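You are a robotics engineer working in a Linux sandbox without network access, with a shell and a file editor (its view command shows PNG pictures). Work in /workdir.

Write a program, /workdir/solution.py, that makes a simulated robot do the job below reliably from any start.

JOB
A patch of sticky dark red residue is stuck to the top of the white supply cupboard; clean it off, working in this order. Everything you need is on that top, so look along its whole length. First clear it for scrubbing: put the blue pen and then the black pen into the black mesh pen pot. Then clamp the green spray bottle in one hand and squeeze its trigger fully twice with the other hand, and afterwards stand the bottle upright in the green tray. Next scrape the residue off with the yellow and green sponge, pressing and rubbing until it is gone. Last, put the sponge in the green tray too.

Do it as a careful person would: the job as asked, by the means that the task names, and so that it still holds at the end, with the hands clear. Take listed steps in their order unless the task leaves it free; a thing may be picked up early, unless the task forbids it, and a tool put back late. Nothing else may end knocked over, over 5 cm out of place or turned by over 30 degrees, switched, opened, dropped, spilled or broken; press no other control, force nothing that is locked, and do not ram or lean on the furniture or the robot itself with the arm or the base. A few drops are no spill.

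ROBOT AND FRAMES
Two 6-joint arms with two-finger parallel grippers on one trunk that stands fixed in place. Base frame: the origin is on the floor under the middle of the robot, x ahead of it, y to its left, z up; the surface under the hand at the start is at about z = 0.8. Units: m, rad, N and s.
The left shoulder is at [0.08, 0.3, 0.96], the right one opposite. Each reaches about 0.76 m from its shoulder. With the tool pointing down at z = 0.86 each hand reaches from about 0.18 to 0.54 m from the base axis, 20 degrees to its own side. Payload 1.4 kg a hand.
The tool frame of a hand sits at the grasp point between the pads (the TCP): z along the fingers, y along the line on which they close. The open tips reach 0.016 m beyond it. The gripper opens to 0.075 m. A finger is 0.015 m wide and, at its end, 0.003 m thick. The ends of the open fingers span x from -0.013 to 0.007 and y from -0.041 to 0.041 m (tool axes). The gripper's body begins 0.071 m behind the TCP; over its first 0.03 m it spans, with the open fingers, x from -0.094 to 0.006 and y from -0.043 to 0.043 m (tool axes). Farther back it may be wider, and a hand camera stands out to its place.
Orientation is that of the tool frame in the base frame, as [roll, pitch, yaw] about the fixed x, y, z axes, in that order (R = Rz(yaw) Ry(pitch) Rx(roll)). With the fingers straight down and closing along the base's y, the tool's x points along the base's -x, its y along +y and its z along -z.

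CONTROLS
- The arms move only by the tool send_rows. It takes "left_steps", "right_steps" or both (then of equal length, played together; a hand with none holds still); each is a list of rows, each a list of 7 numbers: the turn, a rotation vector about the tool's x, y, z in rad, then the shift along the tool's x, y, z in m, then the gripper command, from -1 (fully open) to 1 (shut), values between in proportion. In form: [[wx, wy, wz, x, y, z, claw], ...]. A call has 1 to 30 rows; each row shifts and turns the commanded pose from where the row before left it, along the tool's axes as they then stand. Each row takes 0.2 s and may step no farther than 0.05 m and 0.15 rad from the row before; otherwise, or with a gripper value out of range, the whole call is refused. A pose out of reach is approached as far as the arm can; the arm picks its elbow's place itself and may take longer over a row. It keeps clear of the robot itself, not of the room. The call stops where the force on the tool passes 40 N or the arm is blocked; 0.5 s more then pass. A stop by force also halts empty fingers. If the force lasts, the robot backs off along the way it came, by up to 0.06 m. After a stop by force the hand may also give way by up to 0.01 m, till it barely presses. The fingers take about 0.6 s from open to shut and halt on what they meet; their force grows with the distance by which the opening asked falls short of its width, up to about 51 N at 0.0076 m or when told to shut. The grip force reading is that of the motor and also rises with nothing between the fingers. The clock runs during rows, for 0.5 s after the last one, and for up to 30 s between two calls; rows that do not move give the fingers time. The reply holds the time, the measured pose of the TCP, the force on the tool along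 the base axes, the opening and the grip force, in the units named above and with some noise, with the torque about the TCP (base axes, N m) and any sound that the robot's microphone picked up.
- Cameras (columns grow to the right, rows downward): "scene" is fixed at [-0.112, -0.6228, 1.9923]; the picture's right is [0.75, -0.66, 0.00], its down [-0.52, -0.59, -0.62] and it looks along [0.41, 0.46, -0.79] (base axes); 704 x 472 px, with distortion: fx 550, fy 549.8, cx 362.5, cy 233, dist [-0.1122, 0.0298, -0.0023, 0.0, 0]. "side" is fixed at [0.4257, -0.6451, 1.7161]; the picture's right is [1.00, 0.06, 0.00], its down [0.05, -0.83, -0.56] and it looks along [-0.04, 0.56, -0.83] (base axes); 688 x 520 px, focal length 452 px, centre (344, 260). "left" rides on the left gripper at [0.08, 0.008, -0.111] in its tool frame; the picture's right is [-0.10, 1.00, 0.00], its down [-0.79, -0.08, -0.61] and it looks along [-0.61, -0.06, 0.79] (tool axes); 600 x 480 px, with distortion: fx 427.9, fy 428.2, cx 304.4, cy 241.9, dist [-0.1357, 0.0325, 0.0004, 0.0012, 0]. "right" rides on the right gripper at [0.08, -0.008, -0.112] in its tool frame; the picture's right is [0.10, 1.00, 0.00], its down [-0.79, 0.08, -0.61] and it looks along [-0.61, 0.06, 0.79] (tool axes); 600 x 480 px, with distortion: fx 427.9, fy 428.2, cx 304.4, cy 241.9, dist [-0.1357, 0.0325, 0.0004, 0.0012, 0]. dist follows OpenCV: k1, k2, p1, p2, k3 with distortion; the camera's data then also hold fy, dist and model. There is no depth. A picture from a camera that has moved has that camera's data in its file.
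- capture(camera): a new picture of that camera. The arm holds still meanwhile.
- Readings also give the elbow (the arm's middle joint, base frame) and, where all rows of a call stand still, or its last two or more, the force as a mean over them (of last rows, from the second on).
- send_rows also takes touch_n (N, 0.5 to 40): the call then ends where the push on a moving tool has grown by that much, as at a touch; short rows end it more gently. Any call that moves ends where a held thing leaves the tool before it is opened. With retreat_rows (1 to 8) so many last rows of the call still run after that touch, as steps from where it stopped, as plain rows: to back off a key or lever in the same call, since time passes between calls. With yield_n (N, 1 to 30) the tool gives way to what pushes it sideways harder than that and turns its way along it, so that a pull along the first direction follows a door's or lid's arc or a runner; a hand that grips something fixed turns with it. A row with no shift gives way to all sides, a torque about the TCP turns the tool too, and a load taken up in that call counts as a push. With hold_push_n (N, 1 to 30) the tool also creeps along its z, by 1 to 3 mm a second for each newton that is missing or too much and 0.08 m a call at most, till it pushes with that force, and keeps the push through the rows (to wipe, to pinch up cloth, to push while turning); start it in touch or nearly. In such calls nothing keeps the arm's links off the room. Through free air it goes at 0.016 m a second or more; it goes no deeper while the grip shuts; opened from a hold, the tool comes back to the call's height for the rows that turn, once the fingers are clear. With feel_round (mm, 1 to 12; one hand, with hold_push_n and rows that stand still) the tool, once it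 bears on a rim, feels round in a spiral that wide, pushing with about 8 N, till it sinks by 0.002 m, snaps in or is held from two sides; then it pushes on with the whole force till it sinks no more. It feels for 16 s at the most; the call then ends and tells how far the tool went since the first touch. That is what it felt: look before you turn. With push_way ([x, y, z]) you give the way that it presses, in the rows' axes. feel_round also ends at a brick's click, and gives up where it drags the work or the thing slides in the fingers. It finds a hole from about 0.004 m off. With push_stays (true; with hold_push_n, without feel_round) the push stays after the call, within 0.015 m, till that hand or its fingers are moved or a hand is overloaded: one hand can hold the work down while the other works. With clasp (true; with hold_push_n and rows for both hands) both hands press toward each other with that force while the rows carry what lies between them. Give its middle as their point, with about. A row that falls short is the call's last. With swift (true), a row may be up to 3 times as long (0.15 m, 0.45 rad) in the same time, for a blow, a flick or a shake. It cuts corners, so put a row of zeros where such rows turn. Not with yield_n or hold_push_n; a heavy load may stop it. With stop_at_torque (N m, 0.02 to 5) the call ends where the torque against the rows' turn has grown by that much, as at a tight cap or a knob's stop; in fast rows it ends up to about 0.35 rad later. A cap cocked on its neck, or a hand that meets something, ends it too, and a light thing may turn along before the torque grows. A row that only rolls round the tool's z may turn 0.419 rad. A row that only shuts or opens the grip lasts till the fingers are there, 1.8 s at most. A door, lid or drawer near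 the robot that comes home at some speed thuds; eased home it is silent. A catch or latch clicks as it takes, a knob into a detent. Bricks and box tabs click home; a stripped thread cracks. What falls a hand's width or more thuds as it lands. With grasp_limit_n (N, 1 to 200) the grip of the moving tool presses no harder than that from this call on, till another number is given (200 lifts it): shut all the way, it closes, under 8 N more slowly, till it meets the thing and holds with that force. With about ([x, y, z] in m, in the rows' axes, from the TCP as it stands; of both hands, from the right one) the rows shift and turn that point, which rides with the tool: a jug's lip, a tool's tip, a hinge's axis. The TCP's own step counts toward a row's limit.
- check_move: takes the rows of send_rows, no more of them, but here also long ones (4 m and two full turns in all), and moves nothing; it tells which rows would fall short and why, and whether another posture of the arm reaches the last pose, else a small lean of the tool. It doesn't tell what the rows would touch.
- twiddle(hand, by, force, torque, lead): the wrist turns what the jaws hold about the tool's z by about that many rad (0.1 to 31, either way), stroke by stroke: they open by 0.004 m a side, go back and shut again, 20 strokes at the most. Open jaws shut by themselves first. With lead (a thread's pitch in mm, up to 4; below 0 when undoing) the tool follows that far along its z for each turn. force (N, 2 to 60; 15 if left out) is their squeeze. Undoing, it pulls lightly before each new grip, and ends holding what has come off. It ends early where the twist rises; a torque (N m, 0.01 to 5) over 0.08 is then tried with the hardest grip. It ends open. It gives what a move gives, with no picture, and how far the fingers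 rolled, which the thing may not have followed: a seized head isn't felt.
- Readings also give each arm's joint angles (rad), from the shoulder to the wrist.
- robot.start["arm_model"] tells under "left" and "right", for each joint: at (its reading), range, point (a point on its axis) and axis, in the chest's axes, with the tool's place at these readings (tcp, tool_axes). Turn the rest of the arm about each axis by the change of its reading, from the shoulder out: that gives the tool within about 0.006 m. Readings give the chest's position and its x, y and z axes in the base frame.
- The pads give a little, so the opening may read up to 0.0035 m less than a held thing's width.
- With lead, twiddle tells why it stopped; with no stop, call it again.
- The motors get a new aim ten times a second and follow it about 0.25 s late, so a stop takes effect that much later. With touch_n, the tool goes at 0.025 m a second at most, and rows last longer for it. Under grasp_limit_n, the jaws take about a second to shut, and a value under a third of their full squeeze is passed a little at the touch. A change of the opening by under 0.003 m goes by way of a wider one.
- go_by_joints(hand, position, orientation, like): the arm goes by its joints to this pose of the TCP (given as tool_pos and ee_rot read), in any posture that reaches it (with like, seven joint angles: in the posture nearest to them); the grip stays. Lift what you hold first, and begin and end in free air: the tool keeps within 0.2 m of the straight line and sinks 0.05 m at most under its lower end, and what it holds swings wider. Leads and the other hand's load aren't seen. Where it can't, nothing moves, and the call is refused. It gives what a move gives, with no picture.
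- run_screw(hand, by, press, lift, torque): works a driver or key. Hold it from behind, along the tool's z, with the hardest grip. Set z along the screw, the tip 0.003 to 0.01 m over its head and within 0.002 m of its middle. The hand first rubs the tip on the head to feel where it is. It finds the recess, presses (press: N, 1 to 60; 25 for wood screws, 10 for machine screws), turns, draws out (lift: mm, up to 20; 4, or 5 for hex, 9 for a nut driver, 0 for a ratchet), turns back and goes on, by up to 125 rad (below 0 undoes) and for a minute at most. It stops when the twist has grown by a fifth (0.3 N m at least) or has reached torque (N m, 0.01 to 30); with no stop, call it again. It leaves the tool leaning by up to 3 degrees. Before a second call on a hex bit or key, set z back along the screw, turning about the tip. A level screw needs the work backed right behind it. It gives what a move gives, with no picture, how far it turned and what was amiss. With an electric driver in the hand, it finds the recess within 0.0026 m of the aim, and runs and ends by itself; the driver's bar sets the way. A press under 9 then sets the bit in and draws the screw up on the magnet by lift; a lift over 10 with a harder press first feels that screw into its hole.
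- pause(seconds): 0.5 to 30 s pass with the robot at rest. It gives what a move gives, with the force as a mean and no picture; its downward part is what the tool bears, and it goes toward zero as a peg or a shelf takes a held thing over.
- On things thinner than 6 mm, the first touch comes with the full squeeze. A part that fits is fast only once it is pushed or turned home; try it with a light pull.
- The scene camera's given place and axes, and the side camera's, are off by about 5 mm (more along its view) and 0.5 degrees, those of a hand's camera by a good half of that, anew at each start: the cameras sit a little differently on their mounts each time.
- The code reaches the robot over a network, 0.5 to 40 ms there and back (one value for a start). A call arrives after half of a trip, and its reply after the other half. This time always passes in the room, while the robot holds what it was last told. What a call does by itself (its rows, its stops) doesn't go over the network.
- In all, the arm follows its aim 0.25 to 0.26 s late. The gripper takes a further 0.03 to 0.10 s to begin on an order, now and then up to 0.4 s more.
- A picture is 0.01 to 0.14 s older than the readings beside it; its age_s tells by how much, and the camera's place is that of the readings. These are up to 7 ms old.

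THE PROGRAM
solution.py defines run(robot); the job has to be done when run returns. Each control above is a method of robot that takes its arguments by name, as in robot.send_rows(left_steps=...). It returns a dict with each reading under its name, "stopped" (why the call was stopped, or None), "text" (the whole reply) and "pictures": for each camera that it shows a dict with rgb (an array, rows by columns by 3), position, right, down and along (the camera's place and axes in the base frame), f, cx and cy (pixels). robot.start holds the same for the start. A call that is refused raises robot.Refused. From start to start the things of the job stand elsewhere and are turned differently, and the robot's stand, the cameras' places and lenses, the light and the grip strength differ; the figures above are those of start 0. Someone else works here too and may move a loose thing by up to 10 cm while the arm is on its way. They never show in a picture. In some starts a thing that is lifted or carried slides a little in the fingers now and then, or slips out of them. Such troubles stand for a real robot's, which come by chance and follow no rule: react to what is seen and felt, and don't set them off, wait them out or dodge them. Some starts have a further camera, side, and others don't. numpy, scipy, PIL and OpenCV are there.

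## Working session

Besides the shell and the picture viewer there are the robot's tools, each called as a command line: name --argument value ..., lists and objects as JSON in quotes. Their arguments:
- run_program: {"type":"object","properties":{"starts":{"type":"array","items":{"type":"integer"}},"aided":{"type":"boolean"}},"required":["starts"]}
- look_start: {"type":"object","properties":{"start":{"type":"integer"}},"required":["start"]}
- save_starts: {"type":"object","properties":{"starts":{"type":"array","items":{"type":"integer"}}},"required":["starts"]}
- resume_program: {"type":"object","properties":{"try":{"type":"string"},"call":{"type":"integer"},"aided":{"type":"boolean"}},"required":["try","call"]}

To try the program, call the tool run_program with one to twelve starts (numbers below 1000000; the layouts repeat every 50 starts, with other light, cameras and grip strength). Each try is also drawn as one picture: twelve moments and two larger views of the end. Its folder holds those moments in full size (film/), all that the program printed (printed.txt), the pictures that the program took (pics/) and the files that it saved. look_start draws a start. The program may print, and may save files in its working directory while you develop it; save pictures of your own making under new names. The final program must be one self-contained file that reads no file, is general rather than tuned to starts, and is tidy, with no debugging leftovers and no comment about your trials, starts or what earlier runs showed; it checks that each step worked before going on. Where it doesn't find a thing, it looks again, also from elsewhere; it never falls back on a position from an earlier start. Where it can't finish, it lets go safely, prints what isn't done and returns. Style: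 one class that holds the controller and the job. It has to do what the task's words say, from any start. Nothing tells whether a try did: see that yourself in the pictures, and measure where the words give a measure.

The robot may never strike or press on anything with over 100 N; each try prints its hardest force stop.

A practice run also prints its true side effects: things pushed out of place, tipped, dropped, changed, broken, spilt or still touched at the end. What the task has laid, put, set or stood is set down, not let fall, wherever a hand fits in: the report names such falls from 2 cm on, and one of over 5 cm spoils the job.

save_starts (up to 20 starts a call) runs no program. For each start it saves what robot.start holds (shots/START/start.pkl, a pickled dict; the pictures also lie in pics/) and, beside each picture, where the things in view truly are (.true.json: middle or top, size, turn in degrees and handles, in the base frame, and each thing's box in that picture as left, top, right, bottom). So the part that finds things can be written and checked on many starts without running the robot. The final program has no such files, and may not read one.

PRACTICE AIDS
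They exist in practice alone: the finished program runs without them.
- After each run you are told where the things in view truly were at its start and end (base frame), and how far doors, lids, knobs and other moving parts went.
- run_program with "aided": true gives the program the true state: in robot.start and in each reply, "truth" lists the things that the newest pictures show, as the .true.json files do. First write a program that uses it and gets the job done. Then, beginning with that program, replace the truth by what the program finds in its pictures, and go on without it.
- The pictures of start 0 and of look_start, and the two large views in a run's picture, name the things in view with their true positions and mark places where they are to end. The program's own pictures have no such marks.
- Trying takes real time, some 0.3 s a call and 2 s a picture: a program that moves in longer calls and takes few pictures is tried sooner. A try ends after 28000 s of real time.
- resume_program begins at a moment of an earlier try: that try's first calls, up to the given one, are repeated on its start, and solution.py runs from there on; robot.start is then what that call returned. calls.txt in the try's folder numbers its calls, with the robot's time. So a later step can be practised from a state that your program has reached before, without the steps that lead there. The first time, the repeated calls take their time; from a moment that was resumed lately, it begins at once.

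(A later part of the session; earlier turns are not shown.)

```bash
cd /workdir && ls && wc -l src/*.py && cat tools/build.sh tools/x_all.py && cat src/a_head.py
```

```text
__pycache__
pics
runs
shots
solution.py
src
start0
tools
view
  426 src/a_head.py
  333 src/b_see.py
  259 src/c_move.py
  582 src/d_job.py
   46 src/z_dev.py
 1646 total
#!/bin/bash
cd /workdir
if [ "$1" = final ]; then cat src/[a-y]_*.py > solution.py; else cat src/[a-y]_*.py src/z_dev.py $1 > solution.py; fi
python3 -m py_compile solution.py
def _main(c):
    c.work()
    c.glance()
"""Clear the cupboard top, work the spray bottle and scrub off the residue.

Things are found by fitting the outlines of simple solid models to the pictures. One
Kalman filter holds their places together with the errors of the arms and cameras, so
every look both locates a thing and calibrates the hand that is about to take it.
Poses are 4x4 matrices in the base frame; most helpers also take stacks of them.
"""
from contextlib import suppress
from itertools import chain
from types import SimpleNamespace

import cv2
import numpy as np
from scipy.spatial.transform import Rotation

TOP = 0.8                                   # height of the cupboard top
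AREA = np.array([[0.24, -0.56], [0.80, 0.44]])  # where things are looked for
EASY = (0.41, 0.48)                         # how far ahead things are put down in passing
SIDES = {'left': 1.0, 'right': -1.0}
OTHER = {'left': 'right', 'right': 'left'}
FULL_OPENING, PEN_OPENING, SHUT = 0.075, 0.03, 0.004
TRIES = 8                                   # attempts at each step of the job
PRESS = 6.0                                 # N with which the sponge is pressed on
BOTTLE_WEIGHT = 6.0                         # N

# Uncertainties of a pose: three of its turn (rad) and three of its place (m).
ANYWHERE = (0.002, 0.002, 0.5, 0.05, 0.05, 0.0005)
NUDGED = (0.002, 0.002, 0.15, 0.015, 0.015, 0.0005)
GRIPPED = (0.03, 0.05, 0.03, 0.004, 0.002, 0.004)
SLIPPED = (0.03, 0.2, 0.03, 0.012, 0.002, 0.012)
LEANING = (0.1, 0.1, 0.1, 0.006, 0.006, 0.004)


def require(condition, trouble):
    if not condition:
        raise RuntimeError(trouble)


# ---------------------------------------------------------------- poses

def turn(axis, angle):
    """A turn about x, y or z (axis 0, 1 or 2)."""
    pose = np.tile(np.eye(4), np.shape(angle) + (1, 1))
    i, j = (axis + 1) % 3, (axis + 2) % 3
    pose[..., i, i] = pose[..., j, j] = np.cos(angle)
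    pose[..., j, i] = np.sin(angle)
    pose[..., i, j] = -pose[..., j, i]
    return pose


def shift(x, y, z):
    offset = np.stack(np.broadcast_arrays(x, y, z), -1)
    pose = np.tile(np.eye(4), offset.shape[:-1] + (1, 1))
    pose[..., :3, 3] = offset
    return pose


def pose_of(twist):
    """The pose given by a rotation vector and a shift."""
    twist = np.array(twist, float)
    pose = shift(twist[..., 3], twist[..., 4], twist[..., 5])
    rotation = Rotation.from_rotvec(twist[..., :3].reshape(-1, 3)).as_matrix()
    pose[..., :3, :3] = rotation.reshape(twist.shape[:-1] + (3, 3))
    return pose


def between(start, end):
    """The rotation vector and shift that lead from one pose to another, in the first one's axes."""
    pose = np.linalg.inv(start) @ end
    rotation = Rotation.from_matrix(pose[..., :3, :3].reshape(-1, 3, 3)).as_rotvec()
    return np.concatenate([rotation.reshape(pose.shape[:-2] + (3,)), pose[..., :3, 3]], -1)


def carry(pose, points):
    """Points, taken from a pose's own frame into the frame it is given in."""
    return np.asarray(points) @ np.swapaxes(pose[..., :3, :3], -1, -2) + pose[..., None, :3, 3]


def moved(before, after):
    """Whether two poses of a thing differ by more than the errors of seeing it."""
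    change = between(before, after)
    return np.linalg.norm(change[:3]) > 0.25 or np.linalg.norm(change[3:]) > 0.025


def resting(pose, height):
    """A pose set level at this height."""
    return shift(*pose[:2, 3], height) @ turn(2, heading(pose))


def pointing(origins, directions):
    """Poses whose x axes lie along these directions."""
    x, y, z = np.moveaxis(directions, -1, 0)
    return shift(*np.moveaxis(origins, -1, 0)) @ turn(2, np.arctan2(y, x)) @ turn(1, np.arctan2(-z, np.hypot(x, y)))


def heading(pose):
    return np.arctan2(pose[..., 1, 0], pose[..., 0, 0])


def wrap(angle):
    return (angle + np.pi) % (2 * np.pi) - np.pi


# ---------------------------------------------------------------- the arms

LOWEST = np.array([-2.0, -1.536, 0.55, -1.536, -1.536, -2.059])
HIGHEST = np.array([2.0, 2.059, 3.054, 1.536, 1.536, 2.059])
UPPER_ARM, FOREARM, KINK, WRIST = 0.264, np.hypot(0.245, 0.06), np.arctan2(0.06, 0.245), 0.074
TCP = shift(0.044, 0, 0.1663)
STIFFNESS = np.array([80, 80, 80, 10, 10, 10])                     # N m per rad
FRICTION = np.array([0.003, 0.004, 0.006, 0.005, 0.003, 0.003])    # how far a joint trails its command
NO_LOAD = np.zeros((2, 3))
PARKED = np.array([1.2, -0.5, 1.7, 1.0, 0, 0])


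def arm_base(hand):
    return shift(0.06, 0.3 * SIDES[hand], 0.96)


def arm_frames(base, q):
    """The frames of upper arm, forearm, wrist, palm and tool."""
    upper = base @ turn(2, q[..., 0]) @ shift(0.02, 0, 0) @ turn(1, q[..., 1])
    fore = upper @ shift(0, 0, UPPER_ARM) @ turn(1, q[..., 2])
    wrist = fore @ shift(-0.06, 0, 0.245) @ turn(1, q[..., 3])
    palm = wrist @ shift(0, 0, WRIST) @ turn(0, q[..., 4])
    return [upper, fore, wrist, palm, palm @ turn(2, q[..., 5]) @ TCP]


def forward(hand, q):
    return arm_frames(arm_base(hand), q)[-1]


def inverse(hand, pose):
    """The elbow-up joint angles for a tool pose; out of reach they pass the elbow's limit."""
    palm = np.linalg.inv(arm_base(hand)) @ pose @ np.linalg.inv(TCP)
    swing = np.arctan2(palm[..., 1, 3], palm[..., 0, 3])
    palm = turn(2, -swing) @ palm
    pitch = wrap(np.arctan2(palm[..., 0, 2], palm[..., 2, 2]) - 2.3) + 2.3
    out = palm[..., 0, 3] - 0.02 - WRIST * np.sin(pitch)
    up = palm[..., 2, 3] - WRIST * np.cos(pitch)
    cosine = (out ** 2 + up ** 2 - UPPER_ARM ** 2 - FOREARM ** 2) / (2 * UPPER_ARM * FOREARM)
    bend = np.arccos(np.clip(cosine, -1, 1))
    shoulder = np.arctan2(out, up) - np.arctan2(FOREARM * np.sin(bend), UPPER_ARM + FOREARM * np.cos(bend))
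    return np.stack([swing, shoulder, bend + KINK, pitch - shoulder - bend - KINK,
                     np.arcsin(np.clip(-palm[..., 1, 2], -1, 1)),
                     np.arctan2(palm[..., 1, 0], palm[..., 1, 1])], -1)


def slack(q):
    """How far the joints are from their nearest limit."""
    return np.minimum(q - LOWEST, HIGHEST - q).min(-1)


# Spheres (x, y, z, radius) that cover the robot, each in the frame of its link.
LINK_SPHERES = [np.array([(0, 0, z, 0.042) for z in (0.05, 0.1, 0.15, 0.2)] + [(0, 0, 0.264, 0.052)]),
                np.array([(-0.04, 0, 0.02, 0.045)] + [(-0.06, 0, z, 0.038) for z in (0.06, 0.11, 0.16, 0.2)]
                         + [(-0.06, 0, 0.245, 0.046)]),
                np.array([(-0.03, 0, 0.03, 0.04), (-0.066, 0, 0.074, 0.044)]),
                np.array([(0, 0, 0, 0.038)])]
PALM_SPHERES = np.array([(x, y, -0.084, 0.019) for x in (-0.01, -0.044, -0.078) for y in (-0.028, 0, 0.028)]
                        + [(x, 0, -0.123, 0.011) for x in (0, 0.02, 0.04, 0.06)]
                        + [(-0.044, 0, -0.115, 0.034), (-0.044, 0, -0.145, 0.034),
                           (-0.08, 0, -0.112, 0.022), (0.087, 0, -0.121, 0.024)])
FINGER_SPHERES = np.array([(-0.001, 0.002, 0.01, 0.007), (-0.002, 0.003, 0, 0.007), (-0.013, 0.003, -0.003, 0.007),
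                           (-0.003, 0.006, -0.014, 0.009), (-0.021, 0.006, -0.015, 0.009)]
                          + [(x, 0.009, -0.032, 0.011) for x in (-0.005, -0.022, -0.039)]
                          + [(x, 0.013, -0.055, 0.015) for x in (-0.008, -0.032, -0.056, -0.08)])
BEFORE_FINGERS = sum(map(len, LINK_SPHERES)) + len(PALM_SPHERES)
TRUNK_SPHERES = np.array([(-0.04, 0, z, 0.04) for z in np.arange(0.9, 1.5, 0.05)])


def hand_spheres(opening):
    finger = FINGER_SPHERES + (0, opening / 2, 0, 0)
    return np.vstack([PALM_SPHERES, finger, finger * (1, -1, 1, 1)])


# ---------------------------------------------------------------- shapes of things

GREEN, YELLOW, ORANGE, BLUE, DARK, PLAIN = range(6)
# Hue range (degrees) and least saturation of each colour, in white-balanced log ratios.
HUES = [(184, 246, 0.28), (262, 290, 0.42), (274, 312, 0.5), (104, 162, 0.23)]


def drum(*levels):
    """Corner points of a solid with elliptic sections, each (z, half length, half width)."""
    angles = np.linspace(0, 2 * np.pi, 24, endpoint=False)
    return np.vstack([np.c_[a * np.cos(angles), b * np.sin(angles), np.full(24, z)] for z, a, b in levels])


def rod(start, end, radius):
    return drum(*[(x, radius, radius) for x in np.linspace(start, end, 4)])[::3, [2, 0, 1]]


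def slab(length, width, bottom, top, rounding):
    angles = np.radians([a + b for a in (0, 90, 180, 270) for b in (1, 30, 60, 89)])
    rim = np.c_[np.cos(angles), np.sin(angles)]
    rim = np.sign(rim) * (length / 2 - rounding, width / 2 - rounding) + rounding * rim
    rim = np.vstack([rim, np.linspace(rim[3::4], np.roll(rim, -4, 0)[::4], 6)[1:-1].reshape(-1, 2)])
    return np.vstack([np.c_[rim, np.full(len(rim), z)] for z in (bottom, top)])


def plate(width, *profile):
    """Corner points of a solid with the given (x, z) profile."""
    return np.array([(x, y, z) for x, z in profile for y in (-width / 2, width / 2)])


def kind(parts, grain, symmetry, hull=None, clear=()):
    """A sort of thing: its convex coloured parts, the first being the one it is searched by; the
    grain of that search; the turn in degrees after which it looks the same; its hull, if it is
    see-through; and points beside it that are never dark."""
    return SimpleNamespace(parts=parts, grain=grain, turns=np.radians(np.arange(0, symmetry, 7.5)),
                           cover=parts if hull is None else [(DARK, hull)], clear=np.reshape(clear, (-1, 3)))


def gripper(opening):
    """The gripper as its own camera sees it."""
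    sections = np.array([[(0.005, 0, z), (0.005, thick, z), (back, 0, z), (back, thick / 3, z)]
                         for z, thick, back in ((0.0155, 0.003, -0.004), (0.009, 0.0045, -0.0115),
                                                (-0.012, 0.0085, -0.026), (-0.05, 0.0245, -0.053),
                                                (-0.064, 0.026, -0.062))]) + (0, opening / 2, 0)
    fingers = [(DARK, piece.reshape(-1, 3) * (1, side, 1))
               for side in (-1, 1) for piece in (sections[:3], sections[2:])]
    return kind(fingers + [(PLAIN, slab(0.024, 0.124, -0.085, -0.06, 0.002))], 0.001, 360)


PEN_ENDS = [(x, 0, 0) for x in (-0.095, -0.078, 0.078, 0.095)]
THINGS = {
    'tray': kind([(GREEN, slab(0.2, 0.26, 0, 0.05, 0.002))], 0.01, 180),
    'bottle': kind([(GREEN, drum((0.001, 0.038, 0.024), (0.008, 0.041, 0.026), (0.082, 0.041, 0.026),
                                (0.096, 0.037, 0.024), (0.143, 0.0135, 0.0135))),
                    (GREEN, drum((0.143, 0.013, 0.013), (0.164, 0.013, 0.013))),
                    (ORANGE, drum((0.164, 0.016, 0.016), (0.183, 0.016, 0.016))),
                    (ORANGE, drum((0.183, 0.01, 0.01), (0.195, 0.01, 0.01))),
                    (ORANGE, plate(0.014, (0.044, 0.207), (0.058, 0.207), (0.058, 0.222), (0.044, 0.222))),
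                    (ORANGE, plate(0.012, (0.033, 0.195), (0.041, 0.195), (0.0465, 0.175), (0.0385, 0.175))),
                    (ORANGE, plate(0.012, (0.0385, 0.175), (0.0465, 0.175), (0.044, 0.157), (0.038, 0.157))),
                    (PLAIN, plate(0.026, (-0.041, 0.195), (0.044, 0.195), (0.044, 0.225), (-0.035, 0.225))),
                    (PLAIN, plate(0.024, (-0.041, 0.195), (-0.018, 0.195), (-0.034, 0.183), (-0.041, 0.185)))],
                   0.004, 360),
    'sponge': kind([(GREEN, slab(0.09, 0.06, 0.024, 0.0315, 0.008)), (YELLOW, slab(0.09, 0.06, 0.001, 0.024, 0.008))],
                   0.004, 180),
    'wiper': kind([(BLUE, slab(0.112, 0.05, 0.006, 0.0275, 0.004))], 0.004, 180),
    'pot': kind([(DARK, drum((0, 0.039, 0.039), (0.008, 0.039, 0.039))),
                 (DARK, drum((0.093, 0.04, 0.04), (0.098, 0.04, 0.04)))],
                0.003, 1, drum((0, 0.04, 0.04), (0.098, 0.04, 0.04))),
    'blue pen': kind([(BLUE, rod(-0.061, 0.02, 0.0048)), (DARK, rod(0.02, 0.053, 0.005))], 0.0035, 360),
    'black pen': kind([(DARK, rod(-0.057, 0.057, 0.0049))], 0.0035, 180, clear=PEN_ENDS),
}
TUFT = [(DARK, drum((0.098, 0.04, 0.04), (0.135, 0.056, 0.056)))]   # where pens may stick out of the pot

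TRAY_WALLS = np.array([[(0.1, 0.13, 0), (0.094, -0.13, 0.05)], [(0.1, 0.13, 0), (-0.1, 0.124, 0.05)]])

# Spheres (x, y, z, radius) round the things that are carried.
BULK = {'pen': [(x, 0, 0, 0.006) for x in np.linspace(-0.065, 0.065, 9)],
        'sponge': [(x, y, 0.016, 0.017) for x in (-0.032, 0, 0.032) for y in (-0.017, 0.017)],
        'bottle': [(x, 0, z, 0.027) for x in (-0.017, 0.017) for z in (0.024, 0.055, 0.09)]
        + [(x, 0, 0.21, 0.016) for x in (-0.028, 0, 0.025, 0.045)] + [(0, 0, 0.135, 0.022), (0, 0, 0.172, 0.017)]}


def block(pose, corners, rounded=False):
    """The box round some points as an obstacle: its inverse pose, half sizes and corner radius."""
    low, high = np.min(corners, 0), np.max(corners, 0)
    radius = min(high[:2] - low[:2]) / 2 * rounded
    return np.linalg.inv(pose @ shift(*(low + high) / 2)), (high - low) / 2 - (radius, radius, 0), radius


def gaps(points, blocks):
    """The distance of each point from the nearest block."""
    poses, halves, radii = (np.array(column, np.float32) for column in zip(*blocks))
    flat = np.reshape(points, (-1, 3)).T.astype(np.float32)
    x, y, z = (np.abs(poses[:, k, :3] @ flat + poses[:, k, 3:]) - halves[:, k, None] for k in range(3))

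    def corner(a, b):
        return np.sqrt(np.maximum(a, 0) ** 2 + np.maximum(b, 0) ** 2) + np.minimum(np.maximum(a, b), 0)

    return corner(corner(x, y) - radii[:, None], z).min(0).reshape(np.shape(points)[:-1])


# ---------------------------------------------------------------- pictures

def camera_pose(picture):
    return np.vstack([np.transpose([picture[key] for key in ('right', 'down', 'along', 'position')]), (0, 0, 0, 1)])


def ramp(value, low, high):
    return np.clip((value - low) / (high - low), 0, 1)


def colour_maps(rgb):
    """How well each pixel of a white-balanced picture matches each colour, from 0 to 1."""
    smooth = cv2.GaussianBlur(rgb, (0, 0), 0.7)
    red, green, blue = np.moveaxis(np.log(smooth + 0.04), -1, 0)
    hue = np.degrees(np.arctan2(green - blue, green - red)) + 180
    saturation = np.hypot(red - green, blue - green)
    maps = [ramp(hue, low - 4, low + 4) * ramp(hue, high + 4, high - 4) * ramp(saturation, least - 0.1, least + 0.1)
            for low, high, least in HUES]
    darkness = np.interp(smooth.max(-1), (0.08, 0.3, 0.6), (1.3, 0.7, 0))
    maps.append(darkness * (1 - np.max([maps[GREEN], maps[BLUE]], 0)))
    return np.array(maps, np.float32)


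def project(view, points):
    """The pixels of points given in the camera's frame."""
    return view.centre + view.focal * points[..., :2] / np.maximum(points[..., 2:], 1e-3)


def sample(image, pixels):
    """Interpolated values of an image at a table of pixels; NaN outside it."""
    return cv2.remap(image, pixels.astype(np.float32), None, cv2.INTER_LINEAR, borderValue=(np.nan,) * 4)


def lookup(maps, colours, pixels):
    columns = np.clip(np.rint(pixels[..., 0]), 0, maps.shape[2] - 1).astype(int)
    rows = np.clip(np.rint(pixels[..., 1]), 0, maps.shape[1] - 1).astype(int)
    return maps[colours, rows, columns]


def silhouettes(view, parts, pose):
    """For each part in front of the camera, far ones first: depth, colour, outline points and their pixels."""
    found = []
    for colour, corners in parts:
        points = carry(pose, corners)
        ahead = points[:, 2] > np.maximum(0.01, 0.25 * np.abs(points[:, :2]).max(1))
        if ahead.sum() >= 4:
            pixels = project(view, points[ahead]).astype(np.float32)
            hull = cv2.convexHull(pixels, returnPoints=False)[:, 0]
            depth = np.linalg.norm(points.mean(0))
            found.append((depth, colour, corners[ahead][hull], pixels[hull]))
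    return sorted(found, key=lambda part: -part[0])


def fill(image, pixels, value):
    cv2.fillConvexPoly(image, np.rint(pixels * 8).astype(np.int32), value, shift=3)


def outline(view, parts, pose, spacing):
    """Points on the colour borders of a thing at a pose in the camera's frame, with their outward normals."""
    shapes = silhouettes(view, parts, pose)
    label = np.zeros((1,) + view.rgb.shape[:2], np.uint8)
    points, normals, owners = [np.zeros((0, 3))], [np.zeros((0, 2))], [np.zeros(0, int)]
    for number, (_, colour, corners, pixels) in enumerate(shapes, 1):
        fill(label[0], pixels, number)
        sides = np.roll(pixels, -1, 0) - pixels
        lengths = np.linalg.norm(sides, axis=1) + 1e-6
        ends = np.cumsum(lengths)
        if colour != PLAIN:
            along = np.arange(spacing / 2, ends[-1], max(spacing, ends[-1] / 150))
            side = np.searchsorted(ends, along)
            share = 1 - (ends[side] - along) / lengths[side]
            points.append(corners[side] + share[:, None] * (np.roll(corners, -1, 0) - corners)[side])
            normals.append(sides[side, ::-1] * (1, -1) / lengths[side, None])
            owners.append(np.full(len(side), number))
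    points, normals, owners = map(np.concatenate, (points, normals, owners))
    pixels = project(view, carry(pose, points))
    colours = np.array([-1] + [shape[1] for shape in shapes])
    inner, outer = (lookup(label, 0, pixels + step * normals) for step in (-1, 2.5))
    keep = (inner <= owners) & ((colours[outer] != colours[owners]) | (outer == owners))
    return SimpleNamespace(points=points[keep], pixels=pixels[keep], normals=normals[keep],
                           colours=colours[owners][keep], count=int(keep.sum()))


def sideways(radius, step):
    """A grid of shifts across a camera's view, short ones first."""
    steps = np.arange(-int(radius / step), int(radius / step) + 1) * step
    shifts = np.stack(np.meshgrid(steps, steps, 0), -1).reshape(-1, 3)
    return shifts[np.argsort(np.linalg.norm(shifts, axis=1))]


def best_shift(view, maps, thing, pose, shifts):
    """Of these shifts of a pose in the camera's frame, the one that lays the outline best on its colours."""
    grain = max(thing.grain * view.focal / max(carry(pose, thing.parts[0][1])[:, 2].mean(), 0.08), 1.5)
    rim = outline(view, thing.parts, pose, 2.5 * grain)
    if rim.count < 5:
        return SimpleNamespace(score=0, pose=pose, grain=grain)
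    pixels = project(view, carry(pose, rim.points) + shifts[:, None])
    inner, outer = (lookup(maps, rim.colours, pixels + side * grain * rim.normals) for side in (-1, 1))
    scores = np.nan_to_num(inner - outer, nan=0.1).mean(1)
    beyond = lookup(maps, DARK, project(view, carry(pose, thing.clear) + shifts[:, None]))
    scores -= 0.2 * np.nan_to_num(beyond, nan=0.2).sum(1)
    return SimpleNamespace(score=scores.max(), pose=shift(*shifts[scores.argmax()]) @ pose, grain=grain)


def edges(view, maps, rim, reach, unit=1.0):
    """How many pixels along each normal the matching edge lies (NaN if none), and which points are in sight."""
    steps = np.arange(-reach - 2, reach + 3)
    pixels = rim.pixels[:, None] + unit * steps[:, None] * rim.normals[:, None]
    member = lookup(maps, rim.colours[:, None], pixels)
    contrast = member[:, :-4] - member[:, 4:]
    rgb = sample(view.rgb, pixels)
    slope = np.nan_to_num(np.linalg.norm(rgb[:, 2:] - rgb[:, :-2], axis=-1))
    score = slope[:, 1:-1] * (contrast > 0.25) * np.nan_to_num(contrast) / (1 + (steps[2:-2] / reach) ** 2)
    best, rows = score.argmax(1), np.arange(rim.count)
    before, peak, after = (slope[rows, best + k] for k in range(3))
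    fine = np.clip((after - before) / np.maximum(4 * peak - 2 * before - 2 * after, 1e-6), -1, 1)
    return np.where(score[rows, best] > 0, unit * (best - reach + fine), np.nan), ~np.isnan(contrast[:, reach])


def fit_outline(view, maps, parts, prior, spread, pose, reach):
    """Refine a pose in the camera's frame on the picture's edges, given a prior pose and its covariance."""
    prior_weight = np.linalg.inv(spread)
    unit = np.clip(0.0006 * view.focal / np.linalg.norm(carry(pose, parts[0][1]).mean(0)), 1, 2.5)
    for reach in np.rint(np.geomspace(max(reach / unit, 3), 3, 7)).astype(int):
        rim = outline(view, parts, pose, 3)
        if rim.count < 10:
            return None
        offsets, in_sight = edges(view, maps, rim, reach, unit)
        x, y, z = carry(pose, rim.points).T
        slopes = np.c_[rim.normals, -(rim.normals[:, 0] * x + rim.normals[:, 1] * y) / z] @ pose[:3, :3]
        slopes = np.c_[np.cross(rim.points, slopes), slopes] * view.focal / z[:, None]
        noise = np.hypot(0.8, 0.0006 * view.focal / z)
        found = ~np.isnan(offsets)
        offsets, step = np.nan_to_num(offsets), np.zeros(6)
        for scale in unit * reach / np.arange(1, 4):
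            weights = found / noise ** 2 / (1 + ((offsets - slopes @ step) / np.maximum(scale, noise)) ** 2) ** 2
            weights *= min(1, 25 / max(found.sum(), 1))
            weight = slopes.T * weights @ slopes + prior_weight
            step = np.linalg.solve(weight, slopes.T * weights @ offsets - prior_weight @ between(prior, pose))
        pose = pose @ pose_of(step)
    errors = np.where(found, np.abs(offsets - slopes @ step), np.inf)
    support, rough = ((errors < limit).sum() / max((in_sight | (errors < limit)).sum(), 10)
                      for limit in (1.3 * noise, np.maximum(1.3 * noise, 0.003 * view.focal / z)))
    change = between(prior, pose)
    return SimpleNamespace(pose=pose, spread=np.linalg.inv(weight), surprise=change @ prior_weight @ change,
                           support=support, rough=rough, seen=in_sight.mean(), count=in_sight.sum())
```

```bash
cd /workdir && cat src/b_see.py
```

```text
class Cleaner:
    """The controller of both arms, and the job."""

    def __init__(self, robot):
        self.robot, self.reply = robot, robot.start
        self.cameras = [name for name in ('scene', 'side') if name in robot.start['pictures']]
        self.command = {hand: self.reading(hand) for hand in SIDES}
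        self.target = {hand: self.joints(hand) for hand in SIDES}
        self.opening = {hand: FULL_OPENING for hand in SIDES}
        self.load = {hand: NO_LOAD for hand in SIDES}             # the force the hand exerts, and where
        self.trim = {hand: np.zeros(6) for hand in SIDES}
        self.drift = {hand: np.zeros(6) for hand in SIDES}        # the way each joint last moved
        self.holder = {}      # name: the hand that holds the thing
        self.places = {}      # name: the pose that its estimate is counted from, in the tool frame if held
        self.mount = {hand: np.linalg.inv(self.reading(hand)) @ camera_pose(robot.start['pictures'][hand])
                      for hand in SIDES}
        self.white = {}
        self.view = None
        self.potted, self.squeezes, self.residue = [], 0, None
        self.last_look = dict(self.target)
        self.viewpoints, self.tried = [], []
        self.failures, self.fingertips, self.back = 0, 0.0, 0.0
        self.rng = np.random.default_rng(0)
        degree = np.radians(1)
        spreads = {name: [1.0] * 6 for name in THINGS}
        spreads.update({camera: [0.4 * degree] * 3 + [0.004, 0.004, 0.008] for camera in self.cameras})
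        for hand in SIDES:
            spreads[hand, 'joints'] = degree * np.array([0.7, 2.2, 2.5, 2.8, 1.5, 2.0])
            spreads[hand, 'flex'] = [degree] * 3
            spreads[hand, 'base'] = [0.5 * degree] * 3 + [0.003] * 3
            spreads[hand, 'tool'] = [0.7 * degree] * 3 + [0.004] * 3
            spreads[hand, 'play'] = [0.45 * degree] * 3 + [0.0025] * 3
        ends = np.cumsum([len(spread) for spread in spreads.values()])
        self.slot = {key: slice(end - len(spreads[key]), end) for key, end in zip(spreads, ends)}
        self.variances = np.concatenate(list(spreads.values())) ** 2
        self.state, self.covariance = np.zeros(ends[-1]), np.diag(self.variances)

    # ------------------------------------------------------------ what is known

    def joints(self, hand):
        q, sign = self.reply[hand + '_joint angles'], -SIDES[hand]
        return np.array([sign * q[0], q[1], q[3], q[4], sign * (q[5] - np.pi / 2), sign * q[6]])

    def reading(self, hand):
        rotation = Rotation.from_euler('xyz', self.reply[hand + '_ee_rot']).as_rotvec()
        return pose_of([*rotation, *self.reply[hand + '_tool_pos']])

    def nearness(self, hand, q):
        """How much of the play seen at the hand's last look still holds at these joint angles."""
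        return np.exp(-np.linalg.norm(q - self.last_look[hand], axis=-1) / 1.2)

    def frames(self, hand, q, state=None):
        """Where the links truly are when the motors read these angles."""
        state = self.state if state is None else state
        offsets, flex, base, tool, play = (state[..., self.slot[hand, part]]
                                           for part in ('joints', 'flex', 'base', 'tool', 'play'))
        levers = np.sin(np.cumsum(q[..., 1:4], -1) - (0, KINK, 0)) @ [[0.5, 0, 0], [0.35, 0.7, 0], [0.15, 0.3, 1]]
        bent = q + offsets + (flex * levers) @ np.eye(6)[1:4]
        frames = arm_frames(arm_base(hand) @ pose_of(base), bent)
        return frames[:-1] + [frames[-1] @ pose_of(tool + play * self.nearness(hand, q)[..., None])]

    def tool(self, hand):
        return self.frames(hand, self.joints(hand))[-1]

    def pose(self, name, state=None):
        state = self.state if state is None else state
        origin = shift(*self.places[name][:3, 3])
        pose = origin @ pose_of(state[..., self.slot[name]]) @ np.linalg.inv(origin) @ self.places[name]
        hand = self.holder.get(name)
        return self.frames(hand, self.joints(hand), state)[-1] @ pose if hand else pose

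    def in_hand(self, name):
        return np.linalg.inv(self.tool(self.holder[name])) @ self.pose(name)

    def assume(self, name, pose, spread=ANYWHERE):
        """Start a thing's estimate afresh, this uncertain in turn and place."""
        slot = self.slot[name]
        self.places[name], self.state[slot] = pose, 0
        self.covariance[slot] = self.covariance[:, slot] = 0
        self.covariance[slot, slot] = np.diag(np.square(spread))

    def memory(self):
        return dict(self.places), self.state.copy(), self.covariance.copy()

    def solids(self, skip=()):
        """The name, pose and convex parts of each known thing but these."""
        solids = [(name, self.pose(name), THINGS[name].cover) for name in self.places]
        solids += [('tuft', self.pose('pot'), TUFT)] if self.potted else []
        return [solid for solid in solids if solid[0] not in skip]

    def wall(self):
        """The wall lies no nearer than the backs of the things that have stood before it."""
        if 'tray' not in self.places:
            return AREA[1, 0]
        return max(self.back, *(carry(pose, parts[0][1])[:, 0].max() for name, pose, parts in self.solids()
                                if name in ('tray', 'pot')))

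    def in_tray(self, name, margin=0.0):
        """Whether a thing's middle is within the tray's walls, or this much beyond them."""
        place = carry(np.linalg.inv(self.pose('tray')), self.pose(name)[None, :3, 3])[0]
        return (np.abs(place[:2]) < np.array([0.094, 0.124]) + margin).all()

    def at_rest(self, name):
        """The pose that a thing has when it rests on what is under it."""
        return resting(self.pose(name), TOP + 0.003 * self.in_tray(name) + 0.005 * ('pen' in name))

    def spheres(self, hand, q, extra=None):
        """Centres and radii of the spheres round an arm, its hand and any further ones in the tool frame."""
        groups = LINK_SPHERES + [hand_spheres(self.reply[hand + '_opening']) if extra is None else extra]
        centres = [carry(frame, group[:, :3]) for frame, group in zip(self.frames(hand, q), groups)]
        return np.concatenate(centres, -2), np.concatenate([group[:, 3] for group in groups])

    # ------------------------------------------------------------ seeing

    def eye(self, view, state=None):
        """The true pose of the camera that took a view."""
        state = self.state if state is None else state
        if view.camera in SIDES:
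            return self.frames(view.camera, self.joints(view.camera), state)[-1] @ self.mount[view.camera]
        return view.given @ pose_of(state[..., self.slot[view.camera]])

    def capture(self, camera):
        """A new picture, freed of lens distortion and colour cast."""
        picture = self.robot.capture(camera=camera)['pictures'][camera]
        view = SimpleNamespace(camera=camera, given=camera_pose(picture), rgb=np.array(picture['rgb'], np.float32),
                               focal=picture['f'], centre=np.array([picture['cx'], picture['cy']]))
        if picture.get('dist') is not None:
            view.focal *= 0.93
            lens, ideal = (np.array([[fx, 0, picture['cx']], [0, fy, picture['cy']], [0, 0, 1]])
                           for fx, fy in ((picture['f'], picture.get('fy', picture['f'])), (view.focal, view.focal)))
            source = cv2.initUndistortRectifyMap(lens, np.array(picture['dist'], float), None, ideal,
                                                 view.rgb.shape[1::-1], cv2.CV_32FC2)[0]
            view.rgb = sample(view.rgb, source)
        view.rgb[[0, -1]] = view.rgb[:, [0, -1]] = np.nan
        first = camera not in self.white
        for hand in SIDES:
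            keep, slot = self.nearness(hand, self.joints(hand)), self.slot[hand, 'play']
            self.state[slot] *= keep
            self.covariance[slot] *= keep
            self.covariance[:, slot] *= keep
            self.covariance[slot, slot] += np.diag((1 - keep ** 2) * self.variances[slot])
            self.last_look[hand] = self.joints(hand)
        top = sample(view.rgb, self.top_pixels(view, np.mgrid[0.33:0.7:0.01, -0.42:0.32:0.01].T)).reshape(-1, 3)
        top = top[~np.isnan(top[:, 0])]
        if first or len(top) > 1000:
            top = top if len(top) > 50 else np.nan_to_num(view.rgb).reshape(-1, 3)
            self.white[camera] = np.median(top[top.sum(1) >= np.percentile(top.sum(1), 80)], 0)
        view.rgb /= self.white[camera]
        view.maps = colour_maps(view.rgb)
        if first and camera in SIDES:
            self.fit_mount(view)
        return view

    def fit_mount(self, view):
        """Correct where a hand's camera sits by the fingers that it sees."""
        prior = np.linalg.inv(self.mount[view.camera])
        fingers = gripper(self.reply[view.camera + '_opening'])
        start = best_shift(view, view.maps, fingers, prior, sideways(0.008, 0.0007)).pose
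        spread = np.diag(np.square([0.004] * 3 + [0.002] * 3))
        fit = fit_outline(view, view.maps, fingers.parts, prior, spread, start, 10)
        if fit and fit.support > 0.4:
            self.mount[view.camera] = np.linalg.inv(fit.pose)

    def top_pixels(self, view, xy, height=TOP):
        """The pixels at which a view shows these points of a level plane."""
        points = np.concatenate([xy, np.full(xy.shape[:-1] + (1,), height)], -1)
        return project(view, carry(np.linalg.inv(self.eye(view)), points))

    def cover(self, view, skip=()):
        """Depth and colour, pixel by pixel, of the robot and of the known things but these."""
        to_camera = np.linalg.inv(self.eye(view))
        shapes = []
        for name, pose, parts in self.solids(skip):
            shapes += [(depth + 10 * (name == 'tray'), colour, pixels)
                       for depth, colour, _, pixels in silhouettes(view, parts, to_camera @ pose)]
        balls = [TRUNK_SPHERES] + [np.column_stack(self.spheres(hand, self.joints(hand)))
                                   for hand in SIDES if hand != view.camera]
        balls = np.vstack(balls)
        centres = carry(to_camera, balls[:, :3])
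        discs = carry(pointing(centres, centres), balls[:, 3, None, None] * rod(0, 0, 1.05)[:8])
        shapes += [(np.linalg.norm(disc[0]), DARK, project(view, disc)) for disc in discs if disc[:, 2].min() > 0.02]
        if view.camera in SIDES:
            parts = gripper(self.reply[view.camera + '_opening']).parts
            shapes += [(0, DARK, part[3]) for part in silhouettes(view, parts, np.linalg.inv(self.mount[view.camera]))]
        depths = np.full(view.rgb.shape[:2], 99, np.float32)
        colours = np.full(view.rgb.shape[:2], PLAIN, np.uint8)
        for depth, colour, pixels in sorted(shapes, key=lambda shape: -shape[0]):
            fill(depths, pixels, float(depth))
            fill(colours, pixels, colour)
        return cv2.erode(depths, np.ones((5, 5))), colours

    def evidence(self, view, name, depth, in_pot=False):
        """The colour maps without what hides a thing at this depth or looks like it."""
        depths, colours = self.cover(view, (name, 'pot', 'tuft') if in_pot or name == 'pot' else (name,))
        maps = view.maps.copy()
        for colour in {part[0] for part in THINGS[name].parts} - {PLAIN}:
            alike = cv2.dilate((colours == colour).astype(np.uint8), np.ones((5, 5)))
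            maps[colour, (depths < depth) | (alike > 0)] = np.nan
        return maps

    def expect(self, view, name):
        """A thing's pose in the camera's frame, its covariance, and the filter's gain for it."""
        states = self.state + np.vstack([np.zeros(len(self.state)), 1e-5 * np.eye(len(self.state))])
        poses = np.linalg.inv(self.eye(view, states)) @ self.pose(name, states)
        slopes = between(poses[0], poses[1:]).T / 1e-5
        spread = slopes @ self.covariance @ slopes.T + np.diag(np.square([0.002] * 3 + [0.0004] * 3))
        return poses[0], spread, self.covariance @ slopes.T @ np.linalg.inv(spread)

    def absorb(self, view, name, fit):
        """Update the filter with a fitted pose."""
        prior, spread, gain = self.expect(view, name)
        self.state += gain @ between(prior, fit.pose)
        self.state += gain @ between(np.linalg.inv(self.eye(view)) @ self.pose(name), fit.pose)
        self.covariance -= gain @ (spread - fit.spread) @ gain.T

    def refit(self, view, name, maps):
        """The best fit of a thing within the uncertainty of its estimate, or None."""
        thing = THINGS[name]
        prior, spread, _ = self.expect(view, name)
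        radius = np.clip(3 * np.sqrt(np.linalg.eigvalsh(spread[3:, 3:])[-1]), 0.01, 0.07)
        guess = best_shift(view, maps, thing, prior, sideways(radius, 0.7 * thing.grain))
        fits = [fit_outline(view, maps, thing.parts, prior, spread, pose, 2 * guess.grain)
                for pose in (prior, guess.pose)]
        fits = [fit for fit in fits if fit and fit.count >= 15 and fit.seen > 0.15 and fit.surprise < 30]
        return max(fits, key=lambda fit: fit.support - fit.surprise / 200, default=None)

    def rivals(self, name):
        """Other poses that a thing may have, how uncertain, and how much better they must fit to be believed."""
        if name in self.holder:
            return [(self.in_hand(name), SLIPPED, 0.2)]
        middle = shift(THINGS[name].parts[0][1][:, 0].mean(), 0, 0)
        flipped = self.pose(name) @ middle @ turn(2, np.pi) @ np.linalg.inv(middle)
        return [(self.pose(name), NUDGED, 0.2)] + [(flipped, NUDGED, 0.1)] * (name in ('bottle', 'blue pen'))

    def track(self, view, name):
        """Look for a thing at and near its estimate: True if seen, False if missing, None if out of sight."""
        pose = np.linalg.inv(self.eye(view)) @ self.pose(name)
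        maps = self.evidence(view, name, np.linalg.norm(carry(pose, THINGS[name].parts[0][1]).mean(0)))
        rim = outline(view, THINGS[name].parts, pose, 3)
        in_sight = ~np.isnan(lookup(maps, rim.colours, rim.pixels))
        if in_sight.sum() < max(15, 0.15 * rim.count):
            return None
        fit, kept = self.refit(view, name, maps), self.memory()
        support = fit.support if fit else 0
        for other, spread, lead in self.rivals(name):
            if support < 1 - lead:
                self.assume(name, other, spread)
                rival = self.refit(view, name, maps)
                if rival and rival.support > max(support + lead, 0.7) and rival.seen > 0.35:
                    fit, support, kept = rival, rival.support, self.memory()
        self.places, self.state, self.covariance = kept
        if support > 0.55 or (fit and fit.rough > 0.75):
            self.absorb(view, name, fit)
            return True
        if best_shift(view, maps, THINGS[name], pose, np.zeros((1, 3))).score > 0.1 + 0.5 * in_sight.mean():
            return True
        return False if in_sight.mean() > 0.5 else None

    def guesses(self, view, name, maps):
        """Rough poses at which a view may show a thing resting on the top."""
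        thing, eye = THINGS[name], self.eye(view)
        colour, corners = thing.parts[0]
        middle, lift = corners.mean(0), TOP - min(corners[:, 2].min(), 0)
        (near, right), (far, left) = AREA
        grid = np.mgrid[near:far:thing.grain, right:left:thing.grain].T
        shown = sample(maps[colour], self.top_pixels(view, grid, lift + middle[2])) > 0.5
        shown = cv2.dilate(shown.astype(np.uint8), np.ones((3, 3) if 'pen' in name else (9, 9)))
        points = grid[(shown > 0) & (grid[..., 0] < self.wall() + (-0.03 if 'pen' in name else 0.05))]
        cells = np.floor(points / 0.2) @ (1, 100)
        found = []
        for cell in np.unique(cells):
            centre = points[cells == cell].mean(0)
            shifts = (points[cells == cell] - centre) @ eye[:2, :3]
            poses = np.linalg.inv(eye) @ shift(*centre, lift) @ turn(2, thing.turns) @ shift(*-middle[:2], 0)
            found += [best_shift(view, maps, thing, pose, shifts) for pose in poses]
        return [guess for guess in found if guess.score > 0.3]

    def adopt(self, view, name, maps, guesses, spread, least):
        """Fit the best of these guesses, and start the thing's estimate afresh if one has enough support."""
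        saved, eye, found = self.memory(), self.eye(view), []
        for guess in sorted(guesses, key=lambda guess: -guess.score)[:5]:
            self.assume(name, eye @ guess.pose, spread)
            prior, covariance, _ = self.expect(view, name)
            fit = fit_outline(view, maps, THINGS[name].parts, prior, covariance, prior, 3 * guess.grain)
            if fit and fit.seen > 0.55 and fit.support > least and fit.surprise < 25:
                found.append((guess.score + fit.support, eye @ guess.pose, fit))
        self.places, self.state, self.covariance = saved
        if found:
            _, pose, fit = max(found, key=lambda entry: entry[0])
            self.assume(name, pose, spread)
            self.absorb(view, name, fit)
        return bool(found)

    def search(self, view, name):
        """Look for a thing all over the top."""
        maps = self.evidence(view, name, 9)
        return self.adopt(view, name, maps, self.guesses(view, name, maps), ANYWHERE, 0.68)

    def search_pot(self, view, name):
        """Look for a pen that leans in the pot, and start its estimate afresh if it is there."""
        thing, eye = THINGS[name], self.eye(view)
        maps = self.evidence(view, name, 0.05, in_pot=True)
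        ring = drum((0, 1, 1))
        feet = np.vstack([0.03 * ring[::2], 0.015 * ring[::4], [(0, 0, 0)]])[:, None] + (0, 0, 0.004)
        ways = 0.032 * ring + (0, 0, 0.098) - feet
        ways /= np.linalg.norm(ways, axis=-1, keepdims=True)
        middles = self.pose('pot')[:3, 3] + feet + 0.066 * ways
        poses = pointing(middles, ways * np.sign(self.pose(name)[2, 0])).reshape(-1, 4, 4)
        guesses = [best_shift(view, maps, thing, pose, np.zeros((1, 3))) for pose in np.linalg.inv(eye) @ poses]
        return self.adopt(view, name, maps, guesses, LEANING, 0.45)

    def look(self, camera, wanted=()):
        """Take a picture and update all it shows; the names of the things seen."""
        self.view = view = self.capture(camera)
        names = [name for name in THINGS if name not in self.potted and (name != 'sponge' or name not in self.holder)]
        found = {name: self.track(view, name) for name in names if name in self.places}
        for name in names:
            if name not in self.holder and (found.get(name, False) is False or (name in wanted and not found[name])):
                found[name] = self.search(view, name)
        return {name for name in found if found[name]}

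    def redness(self, grid, step):
        """How much redder than its surroundings the last view shows the top at each point; NaN where hidden."""
        pixels = self.top_pixels(self.view, grid)
        rgb, depths = sample(self.view.rgb, pixels), sample(self.cover(self.view)[0], pixels)
        margin = np.ones((int(0.012 / step) | 1,) * 2)
        shown = cv2.erode(((depths > 50) & ~np.isnan(rgb[..., 0])).astype(np.uint8), margin) > 0
        logs = np.log(cv2.GaussianBlur(np.nan_to_num(rgb), (0, 0), 1.2) + 0.04)
        tints = []
        for tint in (logs[..., 0] - logs[..., 1], logs[..., 1] - logs[..., 2]):
            tint = np.where(shown, tint, np.median(tint[shown]) if shown.any() else 0)
            tints.append(tint - (cv2.medianBlur(np.clip(500 * tint + 128, 0, 255).astype(np.uint8), 51) - 127.5) / 500)
        return np.where(shown, tints[0] - np.maximum(tints[1], 0), np.nan)
```

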